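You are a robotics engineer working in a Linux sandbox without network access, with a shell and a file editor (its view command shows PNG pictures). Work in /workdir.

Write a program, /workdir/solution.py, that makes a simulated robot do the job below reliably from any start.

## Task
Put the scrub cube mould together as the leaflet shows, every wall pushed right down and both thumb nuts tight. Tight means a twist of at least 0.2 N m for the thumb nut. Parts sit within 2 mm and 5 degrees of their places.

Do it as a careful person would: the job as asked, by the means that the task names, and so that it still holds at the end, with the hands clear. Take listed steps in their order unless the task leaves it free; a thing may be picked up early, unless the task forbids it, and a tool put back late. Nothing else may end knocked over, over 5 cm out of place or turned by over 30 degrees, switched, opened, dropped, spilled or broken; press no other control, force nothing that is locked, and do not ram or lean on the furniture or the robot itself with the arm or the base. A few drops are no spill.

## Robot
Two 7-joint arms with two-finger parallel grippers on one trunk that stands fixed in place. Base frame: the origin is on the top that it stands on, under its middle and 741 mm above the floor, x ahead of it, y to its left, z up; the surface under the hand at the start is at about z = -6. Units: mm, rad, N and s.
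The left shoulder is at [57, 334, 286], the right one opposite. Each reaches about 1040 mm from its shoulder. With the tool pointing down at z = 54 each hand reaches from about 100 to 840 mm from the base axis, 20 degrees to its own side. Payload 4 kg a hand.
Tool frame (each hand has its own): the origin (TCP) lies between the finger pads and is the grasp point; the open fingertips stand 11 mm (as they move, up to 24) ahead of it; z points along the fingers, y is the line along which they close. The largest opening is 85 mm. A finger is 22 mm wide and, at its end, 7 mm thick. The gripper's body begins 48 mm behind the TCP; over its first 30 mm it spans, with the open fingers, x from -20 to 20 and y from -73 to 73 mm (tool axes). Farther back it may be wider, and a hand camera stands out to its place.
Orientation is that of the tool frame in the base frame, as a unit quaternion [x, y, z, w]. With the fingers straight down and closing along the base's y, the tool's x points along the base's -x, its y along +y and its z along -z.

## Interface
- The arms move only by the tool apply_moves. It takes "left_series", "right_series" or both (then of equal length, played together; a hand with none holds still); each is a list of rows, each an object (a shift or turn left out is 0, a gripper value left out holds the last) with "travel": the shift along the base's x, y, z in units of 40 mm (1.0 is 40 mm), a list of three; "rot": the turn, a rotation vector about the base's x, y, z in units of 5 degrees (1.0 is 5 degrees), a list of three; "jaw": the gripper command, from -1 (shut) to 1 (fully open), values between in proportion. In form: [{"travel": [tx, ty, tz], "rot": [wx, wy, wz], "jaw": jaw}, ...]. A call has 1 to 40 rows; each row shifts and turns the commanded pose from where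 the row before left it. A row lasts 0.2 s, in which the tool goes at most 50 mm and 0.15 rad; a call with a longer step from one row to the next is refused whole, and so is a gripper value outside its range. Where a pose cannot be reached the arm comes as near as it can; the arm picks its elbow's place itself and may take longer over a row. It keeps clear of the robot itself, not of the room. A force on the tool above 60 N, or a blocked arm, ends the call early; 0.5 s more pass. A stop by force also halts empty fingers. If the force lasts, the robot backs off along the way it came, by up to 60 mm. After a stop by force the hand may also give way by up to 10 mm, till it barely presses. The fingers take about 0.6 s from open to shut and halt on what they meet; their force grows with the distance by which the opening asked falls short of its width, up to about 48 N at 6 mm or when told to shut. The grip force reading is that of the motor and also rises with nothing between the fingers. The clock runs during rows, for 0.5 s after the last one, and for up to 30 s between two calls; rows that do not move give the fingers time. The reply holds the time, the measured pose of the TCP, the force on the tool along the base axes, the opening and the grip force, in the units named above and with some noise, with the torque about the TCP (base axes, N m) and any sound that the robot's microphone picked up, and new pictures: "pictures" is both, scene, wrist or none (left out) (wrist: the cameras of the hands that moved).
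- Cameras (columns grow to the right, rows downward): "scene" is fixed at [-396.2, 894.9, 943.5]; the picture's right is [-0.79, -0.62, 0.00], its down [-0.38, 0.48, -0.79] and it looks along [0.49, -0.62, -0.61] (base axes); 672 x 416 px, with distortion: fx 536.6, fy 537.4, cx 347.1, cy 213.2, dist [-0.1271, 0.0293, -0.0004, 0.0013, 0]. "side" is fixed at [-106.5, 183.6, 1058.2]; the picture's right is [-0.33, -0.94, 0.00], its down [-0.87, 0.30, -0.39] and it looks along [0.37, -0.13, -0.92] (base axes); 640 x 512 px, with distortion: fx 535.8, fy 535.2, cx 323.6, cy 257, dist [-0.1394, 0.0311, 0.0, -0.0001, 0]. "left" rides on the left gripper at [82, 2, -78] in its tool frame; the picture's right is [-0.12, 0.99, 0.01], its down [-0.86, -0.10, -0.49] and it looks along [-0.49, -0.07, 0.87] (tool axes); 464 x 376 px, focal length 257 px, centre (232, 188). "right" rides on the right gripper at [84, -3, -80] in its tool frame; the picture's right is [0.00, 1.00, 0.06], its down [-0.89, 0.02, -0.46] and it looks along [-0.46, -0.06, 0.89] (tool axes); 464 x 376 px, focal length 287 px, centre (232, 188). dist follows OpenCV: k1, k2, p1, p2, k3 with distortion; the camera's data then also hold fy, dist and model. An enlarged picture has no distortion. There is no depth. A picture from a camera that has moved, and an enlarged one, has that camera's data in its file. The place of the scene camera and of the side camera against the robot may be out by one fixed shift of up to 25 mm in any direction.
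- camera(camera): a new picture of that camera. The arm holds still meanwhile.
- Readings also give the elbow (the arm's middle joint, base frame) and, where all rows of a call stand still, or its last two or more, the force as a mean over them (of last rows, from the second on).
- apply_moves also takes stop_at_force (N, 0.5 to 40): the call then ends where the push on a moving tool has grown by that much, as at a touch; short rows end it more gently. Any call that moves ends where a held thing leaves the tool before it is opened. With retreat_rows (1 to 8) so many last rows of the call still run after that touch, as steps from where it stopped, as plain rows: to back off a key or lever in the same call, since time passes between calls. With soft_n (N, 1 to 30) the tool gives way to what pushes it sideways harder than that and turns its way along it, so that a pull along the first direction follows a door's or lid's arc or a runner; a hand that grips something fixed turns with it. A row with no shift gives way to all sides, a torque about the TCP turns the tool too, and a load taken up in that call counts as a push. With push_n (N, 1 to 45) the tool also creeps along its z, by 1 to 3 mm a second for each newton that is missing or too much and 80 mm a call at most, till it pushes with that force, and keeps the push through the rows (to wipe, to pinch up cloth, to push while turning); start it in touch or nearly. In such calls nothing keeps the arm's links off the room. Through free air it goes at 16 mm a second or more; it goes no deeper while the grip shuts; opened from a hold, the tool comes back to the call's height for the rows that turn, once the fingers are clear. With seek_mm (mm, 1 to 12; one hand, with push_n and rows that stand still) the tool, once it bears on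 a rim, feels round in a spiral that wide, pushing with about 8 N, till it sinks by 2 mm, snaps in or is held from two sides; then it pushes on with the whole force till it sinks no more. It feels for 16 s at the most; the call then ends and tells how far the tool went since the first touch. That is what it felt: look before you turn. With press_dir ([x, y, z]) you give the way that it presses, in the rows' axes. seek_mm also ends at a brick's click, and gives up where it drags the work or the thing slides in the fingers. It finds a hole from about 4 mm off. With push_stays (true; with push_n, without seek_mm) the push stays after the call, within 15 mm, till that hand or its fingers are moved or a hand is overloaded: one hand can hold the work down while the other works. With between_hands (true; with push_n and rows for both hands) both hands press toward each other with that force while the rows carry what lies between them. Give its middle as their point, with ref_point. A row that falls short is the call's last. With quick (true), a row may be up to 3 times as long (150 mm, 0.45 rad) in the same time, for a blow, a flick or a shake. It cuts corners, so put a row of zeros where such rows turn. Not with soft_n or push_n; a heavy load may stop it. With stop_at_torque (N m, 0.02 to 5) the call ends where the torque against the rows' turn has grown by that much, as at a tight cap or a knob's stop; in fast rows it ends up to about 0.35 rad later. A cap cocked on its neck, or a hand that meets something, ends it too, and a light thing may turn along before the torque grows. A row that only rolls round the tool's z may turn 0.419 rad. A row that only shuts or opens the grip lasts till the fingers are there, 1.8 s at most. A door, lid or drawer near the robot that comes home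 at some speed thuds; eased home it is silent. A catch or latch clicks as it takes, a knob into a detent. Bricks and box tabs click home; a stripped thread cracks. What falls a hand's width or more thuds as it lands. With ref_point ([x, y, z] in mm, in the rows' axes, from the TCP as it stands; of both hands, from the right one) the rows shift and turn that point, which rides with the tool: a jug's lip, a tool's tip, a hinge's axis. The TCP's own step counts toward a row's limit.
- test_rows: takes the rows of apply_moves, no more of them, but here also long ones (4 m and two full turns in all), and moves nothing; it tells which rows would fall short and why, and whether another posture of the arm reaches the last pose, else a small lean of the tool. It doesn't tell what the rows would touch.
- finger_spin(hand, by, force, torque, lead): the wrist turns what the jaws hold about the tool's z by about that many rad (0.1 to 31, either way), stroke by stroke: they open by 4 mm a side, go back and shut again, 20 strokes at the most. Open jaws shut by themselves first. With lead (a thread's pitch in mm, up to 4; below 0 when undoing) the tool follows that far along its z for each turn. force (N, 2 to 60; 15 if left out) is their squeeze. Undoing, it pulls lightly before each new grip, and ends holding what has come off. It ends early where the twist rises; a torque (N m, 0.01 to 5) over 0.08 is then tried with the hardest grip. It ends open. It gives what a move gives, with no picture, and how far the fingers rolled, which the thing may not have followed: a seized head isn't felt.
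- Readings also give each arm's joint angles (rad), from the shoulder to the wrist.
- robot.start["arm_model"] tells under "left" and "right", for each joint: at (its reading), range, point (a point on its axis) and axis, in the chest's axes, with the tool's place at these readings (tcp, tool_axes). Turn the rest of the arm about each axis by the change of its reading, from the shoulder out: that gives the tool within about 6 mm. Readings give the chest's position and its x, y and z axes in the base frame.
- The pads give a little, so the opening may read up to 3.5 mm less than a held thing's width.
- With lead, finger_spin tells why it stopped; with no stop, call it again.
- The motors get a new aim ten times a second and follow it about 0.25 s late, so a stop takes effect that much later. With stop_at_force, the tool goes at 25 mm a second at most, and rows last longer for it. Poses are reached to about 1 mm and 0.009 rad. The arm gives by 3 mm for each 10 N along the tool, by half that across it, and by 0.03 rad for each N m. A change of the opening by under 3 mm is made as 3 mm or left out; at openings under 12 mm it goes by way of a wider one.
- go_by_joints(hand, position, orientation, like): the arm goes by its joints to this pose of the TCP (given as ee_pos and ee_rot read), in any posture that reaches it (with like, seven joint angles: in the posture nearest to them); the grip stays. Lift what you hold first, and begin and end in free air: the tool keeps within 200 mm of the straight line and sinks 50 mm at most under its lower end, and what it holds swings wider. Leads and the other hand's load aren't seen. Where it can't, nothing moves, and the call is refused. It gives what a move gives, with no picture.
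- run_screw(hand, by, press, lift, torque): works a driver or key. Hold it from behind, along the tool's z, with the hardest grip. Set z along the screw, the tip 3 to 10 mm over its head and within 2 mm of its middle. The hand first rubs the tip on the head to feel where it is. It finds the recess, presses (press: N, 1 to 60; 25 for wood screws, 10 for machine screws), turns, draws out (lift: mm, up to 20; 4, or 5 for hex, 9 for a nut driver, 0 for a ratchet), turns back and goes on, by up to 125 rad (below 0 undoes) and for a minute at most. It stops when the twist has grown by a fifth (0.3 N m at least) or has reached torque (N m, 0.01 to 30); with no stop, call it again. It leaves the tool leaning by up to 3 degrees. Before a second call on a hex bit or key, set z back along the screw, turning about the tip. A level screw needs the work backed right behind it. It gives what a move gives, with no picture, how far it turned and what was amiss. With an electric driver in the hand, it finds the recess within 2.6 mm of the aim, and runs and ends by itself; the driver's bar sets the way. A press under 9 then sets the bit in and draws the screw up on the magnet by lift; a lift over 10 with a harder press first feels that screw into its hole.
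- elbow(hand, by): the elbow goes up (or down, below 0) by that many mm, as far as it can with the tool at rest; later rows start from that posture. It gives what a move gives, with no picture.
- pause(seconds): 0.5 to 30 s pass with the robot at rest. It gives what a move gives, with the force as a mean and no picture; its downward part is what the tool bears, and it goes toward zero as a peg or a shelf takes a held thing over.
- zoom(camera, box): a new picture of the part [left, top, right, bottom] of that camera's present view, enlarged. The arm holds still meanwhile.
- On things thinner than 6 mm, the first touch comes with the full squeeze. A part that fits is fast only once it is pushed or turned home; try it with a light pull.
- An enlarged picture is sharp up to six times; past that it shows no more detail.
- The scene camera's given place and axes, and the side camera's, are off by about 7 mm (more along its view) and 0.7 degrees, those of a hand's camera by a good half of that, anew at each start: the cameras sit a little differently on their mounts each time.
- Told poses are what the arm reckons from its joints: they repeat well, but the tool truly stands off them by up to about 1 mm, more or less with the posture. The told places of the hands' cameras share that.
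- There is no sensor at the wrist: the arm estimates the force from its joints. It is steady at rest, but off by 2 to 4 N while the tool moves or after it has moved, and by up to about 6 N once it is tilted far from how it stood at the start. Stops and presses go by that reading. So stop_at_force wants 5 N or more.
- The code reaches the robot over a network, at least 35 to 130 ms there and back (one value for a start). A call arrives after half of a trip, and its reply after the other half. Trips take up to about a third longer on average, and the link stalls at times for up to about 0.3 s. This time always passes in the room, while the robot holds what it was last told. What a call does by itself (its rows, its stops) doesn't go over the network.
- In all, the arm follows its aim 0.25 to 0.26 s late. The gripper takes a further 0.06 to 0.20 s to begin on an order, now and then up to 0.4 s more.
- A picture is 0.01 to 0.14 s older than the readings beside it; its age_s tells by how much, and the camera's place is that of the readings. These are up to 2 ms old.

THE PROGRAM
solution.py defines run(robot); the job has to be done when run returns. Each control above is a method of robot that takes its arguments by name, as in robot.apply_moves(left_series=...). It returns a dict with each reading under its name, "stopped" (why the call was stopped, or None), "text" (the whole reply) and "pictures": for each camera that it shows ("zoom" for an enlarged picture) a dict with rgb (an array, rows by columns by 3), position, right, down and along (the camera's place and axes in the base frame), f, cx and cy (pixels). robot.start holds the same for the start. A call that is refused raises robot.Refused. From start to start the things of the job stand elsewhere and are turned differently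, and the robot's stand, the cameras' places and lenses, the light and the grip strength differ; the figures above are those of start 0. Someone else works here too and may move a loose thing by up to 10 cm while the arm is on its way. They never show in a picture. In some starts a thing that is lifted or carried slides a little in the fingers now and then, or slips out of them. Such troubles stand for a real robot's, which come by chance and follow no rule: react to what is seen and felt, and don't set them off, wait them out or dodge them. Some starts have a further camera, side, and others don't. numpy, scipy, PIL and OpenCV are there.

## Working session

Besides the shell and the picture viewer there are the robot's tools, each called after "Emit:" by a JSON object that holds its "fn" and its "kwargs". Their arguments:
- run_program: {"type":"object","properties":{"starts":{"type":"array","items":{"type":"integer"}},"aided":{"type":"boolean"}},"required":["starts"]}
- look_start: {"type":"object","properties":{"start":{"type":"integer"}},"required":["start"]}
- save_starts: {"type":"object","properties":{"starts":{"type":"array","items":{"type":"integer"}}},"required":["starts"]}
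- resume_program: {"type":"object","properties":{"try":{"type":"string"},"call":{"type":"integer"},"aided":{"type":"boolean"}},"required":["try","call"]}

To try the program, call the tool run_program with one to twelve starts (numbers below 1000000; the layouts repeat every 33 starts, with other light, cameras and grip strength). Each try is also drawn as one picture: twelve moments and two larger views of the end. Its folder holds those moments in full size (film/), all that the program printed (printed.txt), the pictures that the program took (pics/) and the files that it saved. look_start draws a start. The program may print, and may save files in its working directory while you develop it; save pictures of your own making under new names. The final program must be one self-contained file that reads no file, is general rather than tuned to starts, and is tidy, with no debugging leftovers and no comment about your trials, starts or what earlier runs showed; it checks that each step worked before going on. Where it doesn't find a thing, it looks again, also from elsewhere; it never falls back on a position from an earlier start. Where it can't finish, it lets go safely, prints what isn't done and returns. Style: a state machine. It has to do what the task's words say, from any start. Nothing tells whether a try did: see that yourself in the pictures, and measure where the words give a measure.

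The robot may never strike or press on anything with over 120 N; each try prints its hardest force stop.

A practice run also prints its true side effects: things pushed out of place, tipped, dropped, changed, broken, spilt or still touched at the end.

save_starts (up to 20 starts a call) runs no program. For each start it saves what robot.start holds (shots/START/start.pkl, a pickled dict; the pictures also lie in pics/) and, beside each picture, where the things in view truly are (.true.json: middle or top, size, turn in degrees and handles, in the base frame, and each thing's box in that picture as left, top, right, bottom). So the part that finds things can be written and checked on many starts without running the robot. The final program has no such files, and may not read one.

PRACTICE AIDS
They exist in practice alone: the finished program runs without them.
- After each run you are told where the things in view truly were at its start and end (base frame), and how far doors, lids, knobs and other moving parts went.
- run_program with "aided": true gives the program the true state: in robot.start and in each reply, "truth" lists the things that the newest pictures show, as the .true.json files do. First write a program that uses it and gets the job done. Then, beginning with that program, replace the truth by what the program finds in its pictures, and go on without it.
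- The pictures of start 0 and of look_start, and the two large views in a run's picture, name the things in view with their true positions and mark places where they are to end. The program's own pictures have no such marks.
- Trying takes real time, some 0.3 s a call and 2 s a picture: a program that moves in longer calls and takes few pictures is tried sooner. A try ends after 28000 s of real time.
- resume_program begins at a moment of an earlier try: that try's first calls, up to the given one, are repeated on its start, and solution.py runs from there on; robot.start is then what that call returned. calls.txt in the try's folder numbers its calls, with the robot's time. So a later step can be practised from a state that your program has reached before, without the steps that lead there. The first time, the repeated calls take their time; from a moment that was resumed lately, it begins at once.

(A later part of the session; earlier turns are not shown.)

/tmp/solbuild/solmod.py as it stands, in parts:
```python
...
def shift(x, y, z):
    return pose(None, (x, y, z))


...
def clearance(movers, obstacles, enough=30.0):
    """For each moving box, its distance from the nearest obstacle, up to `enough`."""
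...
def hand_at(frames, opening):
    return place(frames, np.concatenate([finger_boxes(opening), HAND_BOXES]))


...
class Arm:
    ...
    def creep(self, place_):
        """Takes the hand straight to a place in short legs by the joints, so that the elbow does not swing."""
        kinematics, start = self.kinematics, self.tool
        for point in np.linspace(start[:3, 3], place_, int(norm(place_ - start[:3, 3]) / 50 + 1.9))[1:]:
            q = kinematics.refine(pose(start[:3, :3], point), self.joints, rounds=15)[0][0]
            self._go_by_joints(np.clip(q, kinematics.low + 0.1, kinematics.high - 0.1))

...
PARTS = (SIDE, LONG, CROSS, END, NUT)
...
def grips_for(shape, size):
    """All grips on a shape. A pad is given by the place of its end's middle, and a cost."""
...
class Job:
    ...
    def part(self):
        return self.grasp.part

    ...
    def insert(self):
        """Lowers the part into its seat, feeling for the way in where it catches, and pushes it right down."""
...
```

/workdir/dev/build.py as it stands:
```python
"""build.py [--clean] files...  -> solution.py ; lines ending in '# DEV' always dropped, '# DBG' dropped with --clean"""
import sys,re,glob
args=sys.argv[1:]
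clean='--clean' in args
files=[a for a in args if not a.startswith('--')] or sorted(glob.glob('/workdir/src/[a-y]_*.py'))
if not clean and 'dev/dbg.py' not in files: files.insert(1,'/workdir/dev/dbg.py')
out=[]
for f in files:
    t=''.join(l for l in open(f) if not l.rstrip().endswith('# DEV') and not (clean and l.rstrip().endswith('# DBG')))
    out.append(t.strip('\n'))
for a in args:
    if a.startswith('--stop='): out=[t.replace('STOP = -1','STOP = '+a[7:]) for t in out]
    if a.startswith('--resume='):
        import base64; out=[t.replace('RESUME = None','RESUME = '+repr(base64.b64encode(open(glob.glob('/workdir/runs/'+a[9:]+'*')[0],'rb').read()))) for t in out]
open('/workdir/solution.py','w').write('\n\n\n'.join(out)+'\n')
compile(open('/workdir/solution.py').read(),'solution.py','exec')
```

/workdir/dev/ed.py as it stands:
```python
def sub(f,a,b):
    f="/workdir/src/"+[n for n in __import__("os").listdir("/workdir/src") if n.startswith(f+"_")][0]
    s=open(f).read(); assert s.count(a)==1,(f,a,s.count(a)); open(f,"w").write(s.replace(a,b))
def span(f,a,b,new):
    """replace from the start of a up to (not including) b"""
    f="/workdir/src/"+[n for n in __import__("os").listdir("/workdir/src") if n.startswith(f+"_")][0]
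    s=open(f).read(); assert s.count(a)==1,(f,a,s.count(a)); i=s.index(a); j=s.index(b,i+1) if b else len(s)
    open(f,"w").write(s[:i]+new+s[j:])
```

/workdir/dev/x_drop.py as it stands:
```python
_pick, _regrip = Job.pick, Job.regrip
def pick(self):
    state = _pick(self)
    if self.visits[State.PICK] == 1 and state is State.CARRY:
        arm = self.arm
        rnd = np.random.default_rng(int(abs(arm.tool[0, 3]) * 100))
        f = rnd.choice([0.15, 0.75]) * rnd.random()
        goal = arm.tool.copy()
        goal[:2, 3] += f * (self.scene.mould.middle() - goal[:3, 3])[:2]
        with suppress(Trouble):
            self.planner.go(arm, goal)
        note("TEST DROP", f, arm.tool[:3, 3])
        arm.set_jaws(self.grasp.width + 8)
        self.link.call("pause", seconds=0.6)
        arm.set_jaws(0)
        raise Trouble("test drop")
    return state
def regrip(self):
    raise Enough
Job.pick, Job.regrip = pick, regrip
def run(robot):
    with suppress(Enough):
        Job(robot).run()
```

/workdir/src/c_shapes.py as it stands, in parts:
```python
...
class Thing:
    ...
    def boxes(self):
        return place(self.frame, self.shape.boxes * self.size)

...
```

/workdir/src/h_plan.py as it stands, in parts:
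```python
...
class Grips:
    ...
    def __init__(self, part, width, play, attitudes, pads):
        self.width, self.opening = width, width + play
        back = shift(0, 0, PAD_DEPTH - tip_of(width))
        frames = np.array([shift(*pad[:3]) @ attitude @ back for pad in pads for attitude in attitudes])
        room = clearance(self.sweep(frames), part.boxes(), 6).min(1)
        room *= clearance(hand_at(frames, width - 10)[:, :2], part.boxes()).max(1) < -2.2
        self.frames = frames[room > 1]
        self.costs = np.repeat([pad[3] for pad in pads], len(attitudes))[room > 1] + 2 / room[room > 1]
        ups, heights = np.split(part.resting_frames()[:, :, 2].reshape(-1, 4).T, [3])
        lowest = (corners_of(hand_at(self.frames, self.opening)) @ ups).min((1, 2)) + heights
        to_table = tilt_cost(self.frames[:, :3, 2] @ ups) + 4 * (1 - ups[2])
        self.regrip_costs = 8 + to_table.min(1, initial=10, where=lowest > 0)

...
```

Emit:
{"fn": "resume_program", "kwargs": {"try": "023_start4", "call": 590}}

```text
start 4: the program ran to its end; ended at 1496 s after 223 calls; force stops 0; side effects: none; picture: runs/024_start4/film.png
truly, at the start (base frame, mm): mould base middle [211.0, 68.0, 36.0], turned 98.0 degrees; side wall middle [277.0, 408.0, 31.0], turned 99.0 degrees; long divider middle [230.0, 401.0, 31.0], turned 99.0 degrees; side wall middle [324.0, 416.0, 31.0], turned 99.0 degrees; cross divider middle [254.0, -136.0, 35.0], turned -173.0 degrees; cross divider middle [259.0, -184.0, 35.0], turned -173.0 degrees; cross divider middle [265.0, -231.0, 35.0], turned -173.0 degrees; end wall middle [272.0, -296.0, 27.0], turned -173.0 degrees; end wall middle [329.0, -345.0, 16.0], turned 63.0 degrees; thumb nut middle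 [168.0, 439.0, 14.0], turned -161.0 degrees; thumb nut middle [196.0, 359.0, 14.0], turned 162.0 degrees; mould leaflet middle [582.0, -12.0, 130.0], turned -85.0 degrees; divider board middle [267.0, -252.0, 18.0], turned -83.0 degrees; wall board middle [246.0, 403.0, 6.0], turned -81.0 degrees; lilac sampler box left back ear middle [469.0, 256.0, 663.0], turned to 0.0 degrees (shut 90.0, open 0.0); lilac sampler box left side middle [479.0, 174.0, 663.0], turned to 0.0 degrees (shut 90.0, open 0.0)
truly, at the end (base frame, mm): mould base middle [205.0, 71.0, 36.0], turned 96.0 degrees; side wall middle [166.0, 67.0, 35.0], turned 96.0 degrees; long divider middle [205.0, 70.0, 35.0], turned 96.0 degrees; side wall middle [244.0, 74.0, 35.0], turned 96.0 degrees; cross divider middle [206.0, 70.0, 48.0], turned -174.0 degrees; cross divider middle [289.0, -81.0, -1.0], turned -152.0 degrees; cross divider middle [209.0, 36.0, 48.0], turned -174.0 degrees; end wall middle [289.0, -298.0, 27.0], turned -177.0 degrees; end wall middle [330.0, -357.0, 16.0], turned 48.0 degrees; thumb nut middle [168.0, 440.0, 14.0], turned -161.0 degrees; thumb nut middle [196.0, 360.0, 14.0], turned 161.0 degrees; divider board middle [282.0, -254.0, 18.0], turned -87.0 degrees; mould leaflet middle [582.0, -12.0, 130.0], turned -85.0 degrees
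truly, parts that move: lilac sampler box left back ear turns from 90 (shut) to 0 (open) degrees: 0 at the start, 0 to 0 on the way, 0 at the end; lilac sampler box left side turns from 90 (shut) to 0 (open) degrees: 0 at the start, 0 to 0 on the way, 0 at the end; lilac sampler box left front ear turns from 90 (shut) to 0 (open) degrees: -0 at the start, -0 to -0 on the way, -0 at the end; lilac sampler box front wall turns from 90 (shut) to 0 (open) degrees: -0 at the start, -0 to -0 on the way, -0 at the end
0 0 99 c4.9 x35 L0.90 rose -0.1 F-0.2 w-0.0 grip 56.7 then -0.0 share 0.78 turned 0.4
0 1.5 99 c3.2 x35 L0.92 rose 1.0 F-0.9 w-0.0 grip 56.7 then -0.0 share 0.78 turned 1.2
10 1.5 99 c3.3 x37 L0.54 rose 6.3 F3.2 w-42.4 grip 41.2 then -42.4 LOST
0 1.5 2 c3.3 x35 L0.90 rose 0.7 F1.6 w-0.0 grip 16.5 then -0.0 share 0.83 turned 1.3
10 1.5 2 c3.4 x47 L0.88 rose 1.0 F2.7 w-0.0 grip 16.4 then -0.0 share 0.85 turned 1.1
20 1.5 99 c3.6 x49 L0.86 rose 1.0 F-0.2 w-0.0 grip 56.8 then -0.0 share 0.81 turned 0.4
20 1.5 2 c3.5 x49 L0.86 rose 0.4 F1.3 w-0.0 grip 16.2 then -0.0 share 0.83 turned 1.0
10 0 2 c3.5 x47 L0.89 rose 0.2 F0.3 w-0.0 grip 16.1 then -0.0 share 0.83 turned 0.6
10 0 99 c3.3 x47 L0.88 rose 0.0 F0.7 w-0.0 grip 56.4 then -0.0 share 0.79 turned 1.0
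30 1.5 2 c4.0 x51 L0.84 rose 1.0 F3.5 w-0.0 grip 15.8 then -0.0 share 0.89 turned 1.1
30 1.5 99 c4.0 x51 L0.84 rose 0.6 F3.0 w-0.0 grip 56.5 then -0.0 share 0.84 turned 0.8
0 3 99 c3.9 x45 L0.88 rose 1.8 F3.4 w-0.0 grip 56.3 then -0.0 share 0.79 turned 0.8
20 3 99 c3.9 x49 L0.87 rose 2.0 F3.5 w-0.0 grip 56.5 then -0.0 share 0.78 turned 1.1
0 -1 99 c3.5 x45 L0.39 rose 0.5 F0.5 w-0.0 grip 56.4 then -0.0 share 0.77 turned 4.0
0 -1 2 c3.3 x45 L0.37 rose 0.4 F0.3 w-0.0 grip 16.6 then -0.0 share 0.83 turned 4.1
```

```bash
cd /workdir && python - <<'E'
import sys; sys.path.insert(0,'dev')
from ed import *
sub('h','''        room *= clearance(hand_at(frames, width - 10)[:, :2], part.boxes()).max(1) < -2.2
''','''        for slip in (-3, 3):
            room *= clearance(hand_at(shift(slip, 0, 0) @ frames, width - 16)[:, :2], part.boxes()).max(1) < -2.2
''')
E
python - <<'E'
import sys; sys.path.insert(0,'/workdir/dev')
from sol import *
for s in PARTS:
    t=time.time(); print(s.kind,[len(g.frames) for g in grips_for(s,0.92)][::2],round(time.time()-t,1))
E
python dev/build.py --resume=023_start31/job_0284_PICK --stop=7
```

```text
side wall [2866, 392, 392, 420, 816, 804, 840] 1.4
long divider [2724, 272, 304, 360, 624, 624, 720] 0.8
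cross divider [2530, 128, 160, 288, 416, 440, 560, 422] 1.0
end wall [1870, 240, 248, 276, 484, 500, 520, 698] 1.0
thumb nut [1296, 432] 0.3
```

Emit:
{"fn": "resume_program", "kwargs": {"try": "023_start31", "call": 284}}

```text
start 31: the program ran to its end; ended at 735 s after 56 calls; force stops 0; side effects: none; picture: runs/025_start31/film.png
truly, at the start (base frame, mm): mould base middle [254.0, -6.0, 29.0], turned -46.0 degrees; side wall middle [283.0, 316.0, 24.0], turned 82.0 degrees; long divider middle [251.0, 322.0, 24.0], turned 85.0 degrees; side wall middle [328.0, 309.0, 24.0], turned 82.0 degrees; cross divider middle [218.0, -228.0, 28.0], turned 171.0 degrees; cross divider middle [215.0, -259.0, 28.0], turned 175.0 degrees; cross divider middle [205.0, -284.0, 28.0], turned 175.0 degrees; end wall middle [205.0, -366.0, 20.0], turned 175.0 degrees; end wall middle [200.0, -439.0, 20.0], turned -35.0 degrees; thumb nut middle [148.0, 362.0, 0.0], turned -169.0 degrees; thumb nut middle [172.0, 251.0, 8.0], turned 41.0 degrees; mould leaflet middle [513.0, -39.0, 125.0], turned -89.0 degrees; wall board middle [253.0, 320.0, 1.0], turned -98.0 degrees; divider board middle [209.0, -324.0, 12.0], turned -95.0 degrees
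truly, at the end (base frame, mm): mould base middle [254.0, -5.0, 29.0], turned -46.0 degrees; side wall middle [280.0, 21.0, 28.0], turned 134.0 degrees; long divider middle [253.0, -5.0, 28.0], turned 134.0 degrees; side wall middle [227.0, -31.0, 28.0], turned -46.0 degrees; cross divider middle [218.0, -228.0, 28.0], turned 171.0 degrees; cross divider middle [215.0, -259.0, 28.0], turned 175.0 degrees; cross divider middle [205.0, -284.0, 28.0], turned 175.0 degrees; end wall middle [205.0, -366.0, 20.0], turned 175.0 degrees; end wall middle [200.0, -439.0, 20.0], turned -35.0 degrees; thumb nut middle [148.0, 362.0, 0.0], turned -169.0 degrees; thumb nut middle [179.0, 248.0, 8.0], turned 41.0 degrees; washcloth middle [271.0, 553.0, 10.0], its own corners [[169.0, 555.0, -5.0], [263.0, 496.0, -5.0], [433.0, 597.0, -5.0], [220.0, 650.0, -3.0]], 38% lying open; mould leaflet middle [513.0, -39.0, 125.0], turned -89.0 degrees; wall board middle [260.0, 317.0, 1.0], turned -98.0 degrees; divider board middle [209.0, -324.0, 12.0], turned -95.0 degrees
```

```bash
cd /workdir && python dev/story.py 025_start31; python dev/build.py
```

```text
0 NUDGE
18|3 long l c56 @282,363,10 g62,18,27 z-.3,-.9,-.2 o60 L.88/1.5 HO27 L.74/4.2 t-1 ck.94
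```

Emit:
{"fn": "run_program", "kwargs": {"starts": [106,107,109,110,114,115,116,117]}}

```text
start 106: the program ran to its end; ended at 1411 s after 692 calls; force stops 0; side effects: none; picture: runs/026_start106/film.png
truly, at the start (base frame, mm): mould base middle [213.0, 42.0, 36.0], turned -103.0 degrees; side wall middle [329.0, 344.0, 31.0], turned 90.0 degrees; long divider middle [286.0, 335.0, 31.0], turned 83.0 degrees; side wall middle [390.0, 334.0, 31.0], turned 90.0 degrees; cross divider middle [241.0, -186.0, 35.0], turned 173.0 degrees; cross divider middle [232.0, -240.0, 35.0], turned 172.0 degrees; cross divider middle [224.0, -302.0, 35.0], turned 173.0 degrees; end wall middle [218.0, -344.0, 27.0], turned 172.0 degrees; end wall middle [235.0, -452.0, 9.0], turned -176.0 degrees; thumb nut middle [257.0, 335.0, 15.0], turned -78.0 degrees; thumb nut middle [206.0, 261.0, 8.0], turned -143.0 degrees; mould leaflet middle [503.0, -84.0, 132.0], turned -104.0 degrees; lilac sampler box left back ear middle [471.0, 147.0, 666.0], turned to 0.0 degrees (shut 90.0, open 0.0); divider board middle [223.0, -303.0, 19.0], turned -98.0 degrees; lilac sampler box left lid wing middle [484.0, 228.0, 666.0], turned to 0.0 degrees (shut 90.0, open 0.0); lilac sampler box lid middle [571.0, 223.0, 666.0], turned to -0.0 degrees (shut 90.0, open 0.0)
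truly, at the end (base frame, mm): mould base middle [235.0, 13.0, 36.0], turned -144.0 degrees; side wall middle [257.0, -16.0, 35.0], turned 36.0 degrees; long divider middle [235.0, 13.0, 35.0], turned 36.0 degrees; side wall middle [214.0, 43.0, 35.0], turned 36.0 degrees; cross divider middle [209.0, -6.0, 47.0], turned 126.0 degrees; cross divider middle [236.0, 13.0, 47.0], turned 126.0 degrees; cross divider middle [262.0, 33.0, 47.0], turned 126.0 degrees; end wall middle [168.0, -36.0, 39.0], turned 126.0 degrees; end wall middle [303.0, 63.0, 39.0], turned -54.0 degrees; thumb nut middle [310.0, 68.0, 66.0], turned -91.0 degrees; thumb nut middle [160.0, -41.0, 66.0], turned -100.0 degrees; washcloth middle [308.0, 556.0, 18.0], its own corners [[207.0, 565.0, 3.0], [296.0, 500.0, 3.0], [473.0, 589.0, 3.0], [264.0, 657.0, 5.0]], 38% lying open; wall board middle [316.0, 334.0, 9.0], turned -90.0 degrees; divider board middle [223.0, -303.0, 19.0], turned -98.0 degrees
truly, parts that move: lilac sampler box left back ear turns from 90 (shut) to 0 (open) degrees: 0 at the start, 0 to 0 on the way, 0 at the end; lilac sampler box left lid wing turns from 90 (shut) to 0 (open) degrees: 0 at the start, 0 to 0 on the way, 0 at the end; lilac sampler box lid turns from 90 (shut) to 0 (open) degrees: -0 at the start, -0 to -0 on the way, -0 at the end
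check: the thumb nut does not sit in its place
The mould is put together and both nuts are tight.

start 107: the program ran to its end; ended at 1417 s after 691 calls; force stops 0; side effects: none; picture: runs/026_start107/film.png
truly, at the start (base frame, mm): mould base middle [229.0, -45.0, 32.0], turned 146.0 degrees; side wall middle [321.0, 232.0, 26.0], turned 86.0 degrees; long divider middle [293.0, 226.0, 26.0], turned 89.0 degrees; side wall middle [367.0, 228.0, 26.0], turned 86.0 degrees; cross divider middle [240.0, -288.0, 31.0], turned 173.0 degrees; cross divider middle [234.0, -334.0, 31.0], turned 173.0 degrees; cross divider middle [243.0, -361.0, 31.0], turned -179.0 degrees; end wall middle [221.0, -443.0, 22.0], turned 173.0 degrees; end wall middle [213.0, -510.0, 22.0], turned 173.0 degrees; thumb nut middle [233.0, 300.0, 10.0], turned -52.0 degrees; thumb nut middle [233.0, 173.0, 10.0], turned -30.0 degrees; mould leaflet middle [511.0, -260.0, 126.0], turned -101.0 degrees; divider board middle [226.0, -400.0, 14.0], turned -97.0 degrees; wall board middle [290.0, 234.0, 3.0], turned -94.0 degrees
truly, at the end (base frame, mm): mould base middle [235.0, -37.0, 32.0], turned 144.0 degrees; side wall middle [213.0, -68.0, 31.0], turned -36.0 degrees; long divider middle [235.0, -37.0, 31.0], turned -36.0 degrees; side wall middle [258.0, -6.0, 31.0], turned -36.0 degrees; cross divider middle [235.0, -37.0, 43.0], turned -126.0 degrees; cross divider middle [208.0, -17.0, 43.0], turned -126.0 degrees; cross divider middle [263.0, -56.0, 43.0], turned -126.0 degrees; end wall middle [164.0, 14.0, 35.0], turned 54.0 degrees; end wall middle [307.0, -88.0, 35.0], turned -126.0 degrees; thumb nut middle [156.0, 19.0, 63.0], turned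 130.0 degrees; thumb nut middle [314.0, -93.0, 63.0], turned 15.0 degrees; washcloth middle [358.0, 476.0, 12.0], its own corners [[256.0, 492.0, -4.0], [341.0, 421.0, -4.0], [524.0, 497.0, -4.0], [320.0, 579.0, -1.0]], 38% lying open; divider board middle [226.0, -399.0, 14.0], turned -97.0 degrees; wall board middle [289.0, 234.0, 3.0], turned -94.0 degrees; mould leaflet middle [511.0, -260.0, 126.0], turned -101.0 degrees
check: the end wall does not sit in its place
The mould is put together and both nuts are tight.

start 109: the program ran to its end; ended at 1339 s after 614 calls; force stops 0; side effects: none; picture: runs/026_start109/film.png
truly, at the start (base frame, mm): mould base middle [203.0, -98.0, 28.0], turned -9.0 degrees; side wall middle [305.0, 200.0, 24.0], turned 79.0 degrees; long divider middle [264.0, 207.0, 24.0], turned 79.0 degrees; side wall middle [346.0, 192.0, 24.0], turned 79.0 degrees; cross divider middle [212.0, -324.0, 28.0], turned 172.0 degrees; cross divider middle [206.0, -365.0, 28.0], turned 172.0 degrees; cross divider middle [201.0, -407.0, 28.0], turned 172.0 degrees; end wall middle [193.0, -464.0, 20.0], turned 172.0 degrees; end wall middle [184.0, -525.0, 20.0], turned 172.0 degrees; thumb nut middle [176.0, 270.0, 1.0], turned 27.0 degrees; thumb nut middle [228.0, 193.0, 9.0], turned -117.0 degrees; mould leaflet middle [493.0, -244.0, 127.0], turned -108.0 degrees; wall board middle [278.0, 205.0, 2.0], turned -101.0 degrees; divider board middle [198.0, -426.0, 13.0], turned -98.0 degrees; lilac sampler box left side middle [453.0, -52.0, 660.0], turned to 0.0 degrees (shut 90.0, open 0.0)
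truly, at the end (base frame, mm): mould base middle [204.0, -98.0, 28.0], turned -9.0 degrees; side wall middle [210.0, -63.0, 28.0], turned -9.0 degrees; long divider middle [204.0, -97.0, 28.0], turned -9.0 degrees; side wall middle [199.0, -132.0, 28.0], turned -9.0 degrees; cross divider middle [204.0, -97.0, 39.0], turned -99.0 degrees; cross divider middle [174.0, -93.0, 39.0], turned -99.0 degrees; cross divider middle [235.0, -102.0, 39.0], turned -99.0 degrees; end wall middle [125.0, -86.0, 31.0], turned 81.0 degrees; end wall middle [283.0, -109.0, 31.0], turned -99.0 degrees; thumb nut middle [117.0, -84.0, 57.0], turned 61.0 degrees; thumb nut middle [291.0, -111.0, 57.0], turned -122.0 degrees; washcloth middle [307.0, 444.0, 12.0], its own corners [[206.0, 456.0, -3.0], [294.0, 389.0, -3.0], [473.0, 472.0, -3.0], [266.0, 546.0, -1.0]], 38% lying open; divider board middle [198.0, -424.0, 13.0], turned -98.0 degrees; jar lid middle [40.0, 849.0, 213.0], turned -5.0 degrees; scrub jar middle [40.0, 849.0, 188.0], turned -5.0 degrees; jar lid middle [44.0, 936.0, 213.0], turned 1.0 degrees
truly, parts that move: lilac sampler box left side turns from 90 (shut) to 0 (open) degrees: 0 at the start, 0 to 0 on the way, 0 at the end; lilac sampler box left back ear turns from 90 (shut) to 0 (open) degrees: 0 at the start, 0 to 0 on the way, 0 at the end
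The mould is put together and both nuts are tight.

start 110: the program ran to its end; ended at 1292 s after 626 calls; force stops 0; side effects: none; picture: runs/026_start110/film.png
truly, at the start (base frame, mm): mould base middle [174.0, 34.0, 29.0], turned 59.0 degrees; side wall middle [327.0, 367.0, 24.0], turned 77.0 degrees; long divider middle [300.0, 362.0, 24.0], turned 81.0 degrees; side wall middle [372.0, 357.0, 24.0], turned 77.0 degrees; cross divider middle [216.0, -139.0, 28.0], turned 174.0 degrees; cross divider middle [212.0, -184.0, 28.0], turned 174.0 degrees; cross divider middle [207.0, -229.0, 28.0], turned 174.0 degrees; end wall middle [201.0, -291.0, 20.0], turned 174.0 degrees; end wall middle [175.0, -368.0, 20.0], turned -55.0 degrees; thumb nut middle [220.0, 426.0, 8.0], turned 89.0 degrees; thumb nut middle [233.0, 325.0, 8.0], turned -53.0 degrees; mould leaflet middle [518.0, -88.0, 124.0], turned -79.0 degrees; divider board middle [205.0, -249.0, 12.0], turned -96.0 degrees; wall board middle [298.0, 374.0, 1.0], turned -103.0 degrees; washcloth middle [344.0, 616.0, 10.0], its own corners [[243.0, 632.0, -5.0], [328.0, 561.0, -5.0], [511.0, 638.0, -5.0], [306.0, 720.0, -3.0]], 38% lying open
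truly, at the end (base frame, mm): mould base middle [166.0, 42.0, 29.0], turned 51.0 degrees; side wall middle [138.0, 65.0, 28.0], turned 51.0 degrees; long divider middle [166.0, 42.0, 28.0], turned 51.0 degrees; side wall middle [195.0, 19.0, 28.0], turned 51.0 degrees; cross divider middle [187.0, 68.0, 40.0], turned 141.0 degrees; cross divider middle [166.0, 42.0, 40.0], turned 141.0 degrees; cross divider middle [146.0, 16.0, 40.0], turned 141.0 degrees; end wall middle [113.0, -24.0, 32.0], turned 141.0 degrees; end wall middle [221.0, 108.0, 32.0], turned -39.0 degrees; thumb nut middle [226.0, 115.0, 60.0], turned 17.0 degrees; thumb nut middle [107.0, -31.0, 60.0], turned -42.0 degrees; washcloth middle [344.0, 616.0, 10.0], its own corners [[243.0, 632.0, -5.0], [328.0, 561.0, -5.0], [511.0, 638.0, -5.0], [306.0, 720.0, -3.0]], 38% lying open; wall board middle [298.0, 374.0, 1.0], turned -103.0 degrees; divider board middle [205.0, -249.0, 12.0], turned -96.0 degrees
truly, parts that move: lilac sampler box left front ear turns from 90 (shut) to 0 (open) degrees: -0 at the start, -0 to -0 on the way, -0 at the end; lilac sampler box left side turns from 90 (shut) to 0 (open) degrees: 0 at the start, 0 to 0 on the way, 0 at the end; lilac sampler box left back ear turns from 90 (shut) to 0 (open) degrees: 0 at the start, 0 to 0 on the way, 0 at the end
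pick: the fingers have not closed on the thumb nut
The mould is put together and both nuts are tight.

start 114: the program ran to its end; ended at 2383 s after 1081 calls; force stops 0; side effects: mould nut1 was turned back after it was tightened; picture: runs/026_start114/film.png
truly, at the start (base frame, mm): mould base middle [212.0, -64.0, 33.0], turned 133.0 degrees; side wall middle [286.0, 270.0, 28.0], turned 96.0 degrees; long divider middle [239.0, 265.0, 28.0], turned 96.0 degrees; side wall middle [333.0, 275.0, 28.0], turned 96.0 degrees; cross divider middle [230.0, -293.0, 32.0], turned -171.0 degrees; cross divider middle [237.0, -340.0, 32.0], turned -171.0 degrees; cross divider middle [242.0, -367.0, 32.0], turned -178.0 degrees; end wall middle [255.0, -450.0, 24.0], turned -171.0 degrees; end wall middle [266.0, -519.0, 24.0], turned -171.0 degrees; thumb nut middle [171.0, 289.0, 11.0], turned -8.0 degrees; thumb nut middle [168.0, 209.0, 11.0], turned -134.0 degrees; mould leaflet middle [502.0, -153.0, 127.0], turned -78.0 degrees; divider board middle [248.0, -407.0, 15.0], turned -81.0 degrees; wall board middle [255.0, 267.0, 4.0], turned -84.0 degrees; lilac sampler box left side middle [467.0, 5.0, 661.0], turned to 0.0 degrees (shut 90.0, open 0.0); lilac sampler box left back ear middle [463.0, 87.0, 661.0], turned to 0.0 degrees (shut 90.0, open 0.0)
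truly, at the end (base frame, mm): mould base middle [199.0, -70.0, 33.0], turned 125.0 degrees; side wall middle [167.0, -92.0, 32.0], turned 125.0 degrees; long divider middle [199.0, -70.0, 32.0], turned 125.0 degrees; side wall middle [230.0, -48.0, 32.0], turned 125.0 degrees; cross divider middle [199.0, -70.0, 45.0], turned -145.0 degrees; cross divider middle [179.0, -41.0, 45.0], turned -145.0 degrees; cross divider middle [219.0, -98.0, 45.0], turned -145.0 degrees; end wall middle [147.0, 3.0, 36.0], turned 35.0 degrees; end wall middle [250.0, -143.0, 36.0], turned -145.0 degrees; thumb nut middle [255.0, -151.0, 66.0], turned -82.0 degrees; thumb nut middle [143.0, 10.0, 66.0], turned -7.0 degrees; divider board middle [248.0, -407.0, 15.0], turned -81.0 degrees; washcloth middle [269.0, 482.0, 13.0], its own corners [[166.0, 483.0, -3.0], [261.0, 425.0, -3.0], [430.0, 528.0, -3.0], [216.0, 579.0, 0.0]], 38% lying open; wall board middle [254.0, 267.0, 4.0], turned -84.0 degrees
truly, parts that move: lilac sampler box left side turns from 90 (shut) to 0 (open) degrees: 0 at the start, 0 to 0 on the way, 0 at the end; lilac sampler box left back ear turns from 90 (shut) to 0 (open) degrees: 0 at the start, 0 to 0 on the way, 0 at the end; lilac sampler box left lid wing turns from 90 (shut) to 0 (open) degrees: 0 at the start, 0 to 0 on the way, 0 at the end
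tighten: the nut is not tight yet
tighten: the nut is not tight yet
regrip: the nut has not stayed on its stud
find: no thumb nut has been found
find: no thumb nut has been found
find: no thumb nut has been found
find: no thumb nut has been found
find: no thumb nut has been found
find: no thumb nut has been found
find: no thumb nut has been found
Not done: thumb nut

start 115: the program ran to its end; ended at 1468 s after 685 calls; force stops 0; side effects: none; picture: runs/026_start115/film.png
truly, at the start (base frame, mm): mould base middle [195.0, 49.0, 28.0], turned -97.0 degrees; side wall middle [263.0, 382.0, 24.0], turned 98.0 degrees; long divider middle [241.0, 372.0, 24.0], turned 100.0 degrees; side wall middle [327.0, 387.0, 24.0], turned 100.0 degrees; cross divider middle [208.0, -154.0, 27.0], turned -172.0 degrees; cross divider middle [214.0, -197.0, 27.0], turned -172.0 degrees; cross divider middle [220.0, -241.0, 27.0], turned -172.0 degrees; end wall middle [228.0, -301.0, 20.0], turned -172.0 degrees; end wall middle [230.0, -377.0, 20.0], turned -21.0 degrees; thumb nut middle [163.0, 402.0, 8.0], turned 61.0 degrees; thumb nut middle [188.0, 300.0, 8.0], turned -9.0 degrees; divider board middle [223.0, -260.0, 12.0], turned -82.0 degrees; mould leaflet middle [514.0, 27.0, 125.0], turned -82.0 degrees; lilac sampler box left side middle [453.0, 149.0, 659.0], turned to 0.0 degrees (shut 90.0, open 0.0); lilac sampler box left back ear middle [446.0, 231.0, 659.0], turned to 0.0 degrees (shut 90.0, open 0.0); lilac sampler box left lid wing middle [449.0, 313.0, 659.0], turned to 0.0 degrees (shut 90.0, open 0.0)
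truly, at the end (base frame, mm): mould base middle [197.0, 43.0, 28.0], turned -100.0 degrees; side wall middle [162.0, 50.0, 27.0], turned -100.0 degrees; long divider middle [198.0, 43.0, 27.0], turned 80.0 degrees; side wall middle [233.0, 37.0, 27.0], turned 80.0 degrees; cross divider middle [192.0, 12.0, 39.0], turned 170.0 degrees; cross divider middle [197.0, 43.0, 39.0], turned 170.0 degrees; cross divider middle [203.0, 75.0, 39.0], turned 170.0 degrees; end wall middle [183.0, -38.0, 31.0], turned 170.0 degrees; end wall middle [211.0, 125.0, 31.0], turned -10.0 degrees; thumb nut middle [213.0, 133.0, 58.0], turned -117.0 degrees; thumb nut middle [182.0, -47.0, 58.0], turned 62.0 degrees; washcloth middle [238.0, 620.0, 11.0], its own corners [[136.0, 617.0, -5.0], [232.0, 563.0, -5.0], [398.0, 671.0, -5.0], [182.0, 715.0, -2.0]], 38% lying open; wall board middle [255.0, 374.0, 1.0], turned -80.0 degrees; divider board middle [223.0, -260.0, 12.0], turned -83.0 degrees
truly, parts that move: lilac sampler box left side turns from 90 (shut) to 0 (open) degrees: 0 at the start, 0 to 0 on the way, 0 at the end; lilac sampler box left back ear turns from 90 (shut) to 0 (open) degrees: 0 at the start, 0 to 0 on the way, 0 at the end; lilac sampler box left lid wing turns from 90 (shut) to 0 (open) degrees: 0 at the start, 0 to 0 on the way, 0 at the end
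pick: the end wall is not where it was
pick: the right arm finds no free way
The mould is put together and both nuts are tight.

start 116: the program ran to its end; ended at 1245 s after 596 calls; force stops 0; side effects: none; picture: runs/026_start116/film.png
truly, at the start (base frame, mm): mould base middle [197.0, 68.0, 29.0], turned -80.0 degrees; side wall middle [299.0, 390.0, 25.0], turned 97.0 degrees; long divider middle [273.0, 392.0, 25.0], turned 94.0 degrees; side wall middle [360.0, 397.0, 25.0], turned 94.0 degrees; cross divider middle [253.0, -111.0, 29.0], turned 174.0 degrees; cross divider middle [248.0, -154.0, 29.0], turned 174.0 degrees; cross divider middle [244.0, -197.0, 29.0], turned 174.0 degrees; end wall middle [237.0, -257.0, 21.0], turned 174.0 degrees; end wall middle [346.0, -322.0, -1.0], turned 5.0 degrees; thumb nut middle [221.0, 427.0, 9.0], turned 176.0 degrees; thumb nut middle [157.0, 359.0, 2.0], turned 7.0 degrees; mould leaflet middle [527.0, -22.0, 127.0], turned -80.0 degrees; wall board middle [288.0, 392.0, 3.0], turned -86.0 degrees; divider board middle [241.0, -217.0, 13.0], turned -96.0 degrees; lilac sampler box left back ear middle [470.0, 262.0, 661.0], turned to 0.0 degrees (shut 90.0, open 0.0); lilac sampler box left side middle [476.0, 180.0, 661.0], turned to 0.0 degrees (shut 90.0, open 0.0)
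truly, at the end (base frame, mm): mould base middle [196.0, 69.0, 29.0], turned -81.0 degrees; side wall middle [161.0, 63.0, 29.0], turned -81.0 degrees; long divider middle [196.0, 68.0, 29.0], turned 99.0 degrees; side wall middle [231.0, 74.0, 29.0], turned 99.0 degrees; cross divider middle [201.0, 37.0, 40.0], turned -171.0 degrees; cross divider middle [196.0, 68.0, 40.0], turned -171.0 degrees; cross divider middle [190.0, 99.0, 40.0], turned -171.0 degrees; end wall middle [209.0, -12.0, 32.0], turned -171.0 degrees; end wall middle [182.0, 149.0, 32.0], turned 9.0 degrees; thumb nut middle [210.0, -21.0, 59.0], turned 60.0 degrees; thumb nut middle [181.0, 158.0, 59.0], turned -70.0 degrees; washcloth middle [268.0, 654.0, 12.0], its own corners [[166.0, 653.0, -3.0], [262.0, 597.0, -3.0], [429.0, 703.0, -3.0], [214.0, 750.0, -1.0]], 38% lying open; wall board middle [288.0, 392.0, 3.0], turned -86.0 degrees
truly, parts that move: lilac sampler box left back ear turns from 90 (shut) to 0 (open) degrees: 0 at the start, 0 to 0 on the way, 0 at the end; lilac sampler box left side turns from 90 (shut) to 0 (open) degrees: 0 at the start, 0 to 0 on the way, 0 at the end
The mould is put together and both nuts are tight.

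start 117: the program ran to its end; ended at 1282 s after 616 calls; force stops 0; side effects: none; picture: runs/026_start117/film.png
truly, at the start (base frame, mm): mould base middle [258.0, -116.0, 27.0], turned -105.0 degrees; side wall middle [293.0, 199.0, 23.0], turned 85.0 degrees; long divider middle [232.0, 220.0, 23.0], turned 85.0 degrees; side wall middle [335.0, 195.0, 23.0], turned 85.0 degrees; cross divider middle [216.0, -344.0, 27.0], turned -177.0 degrees; cross divider middle [218.0, -386.0, 27.0], turned -177.0 degrees; cross divider middle [224.0, -444.0, 27.0], turned 176.0 degrees; end wall middle [118.0, -483.0, 0.0], turned 117.0 degrees; end wall middle [262.0, -581.0, 2.0], turned -162.0 degrees; thumb nut middle [169.0, 222.0, 3.0], turned -105.0 degrees; thumb nut middle [194.0, 145.0, 8.0], turned -37.0 degrees; mould leaflet middle [497.0, -152.0, 125.0], turned -100.0 degrees; divider board middle [222.0, -447.0, 12.0], turned -87.0 degrees; wall board middle [265.0, 201.0, 1.0], turned -95.0 degrees; lilac sampler box left back ear middle [463.0, 22.0, 659.0], turned to 0.0 degrees (shut 90.0, open 0.0); lilac sampler box left side middle [459.0, -61.0, 659.0], turned to 0.0 degrees (shut 90.0, open 0.0)
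truly, at the end (base frame, mm): mould base middle [258.0, -115.0, 27.0], turned -105.0 degrees; side wall middle [224.0, -106.0, 27.0], turned 75.0 degrees; long divider middle [257.0, -115.0, 27.0], turned 75.0 degrees; side wall middle [291.0, -124.0, 27.0], turned 75.0 degrees; cross divider middle [266.0, -85.0, 38.0], turned 165.0 degrees; cross divider middle [249.0, -145.0, 38.0], turned 165.0 degrees; cross divider middle [257.0, -115.0, 38.0], turned 165.0 degrees; end wall middle [236.0, -192.0, 30.0], turned 165.0 degrees; end wall middle [278.0, -38.0, 30.0], turned -15.0 degrees; thumb nut middle [281.0, -30.0, 56.0], turned -131.0 degrees; thumb nut middle [234.0, -200.0, 56.0], turned -123.0 degrees; washcloth middle [307.0, 434.0, 11.0], its own corners [[205.0, 445.0, -4.0], [294.0, 378.0, -4.0], [473.0, 464.0, -4.0], [264.0, 535.0, -2.0]], 38% lying open; divider board middle [222.0, -446.0, 12.0], turned -87.0 degrees; jar lid middle [35.0, 835.0, 212.0], turned -5.0 degrees; scrub jar middle [35.0, 835.0, 187.0], turned -5.0 degrees; jar lid middle [38.0, 922.0, 212.0], turned 2.0 degrees
truly, parts that move: lilac sampler box left back ear turns from 90 (shut) to 0 (open) degrees: 0 at the start, 0 to 0 on the way, 0 at the end; lilac sampler box left side turns from 90 (shut) to 0 (open) degrees: 0 at the start, 0 to 0 on the way, 0 at the end; lilac sampler box left lid wing turns from 90 (shut) to 0 (open) degrees: 0 at the start, 0 to 0 on the way, 0 at the end
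The mould is put together and both nuts are tight.
```

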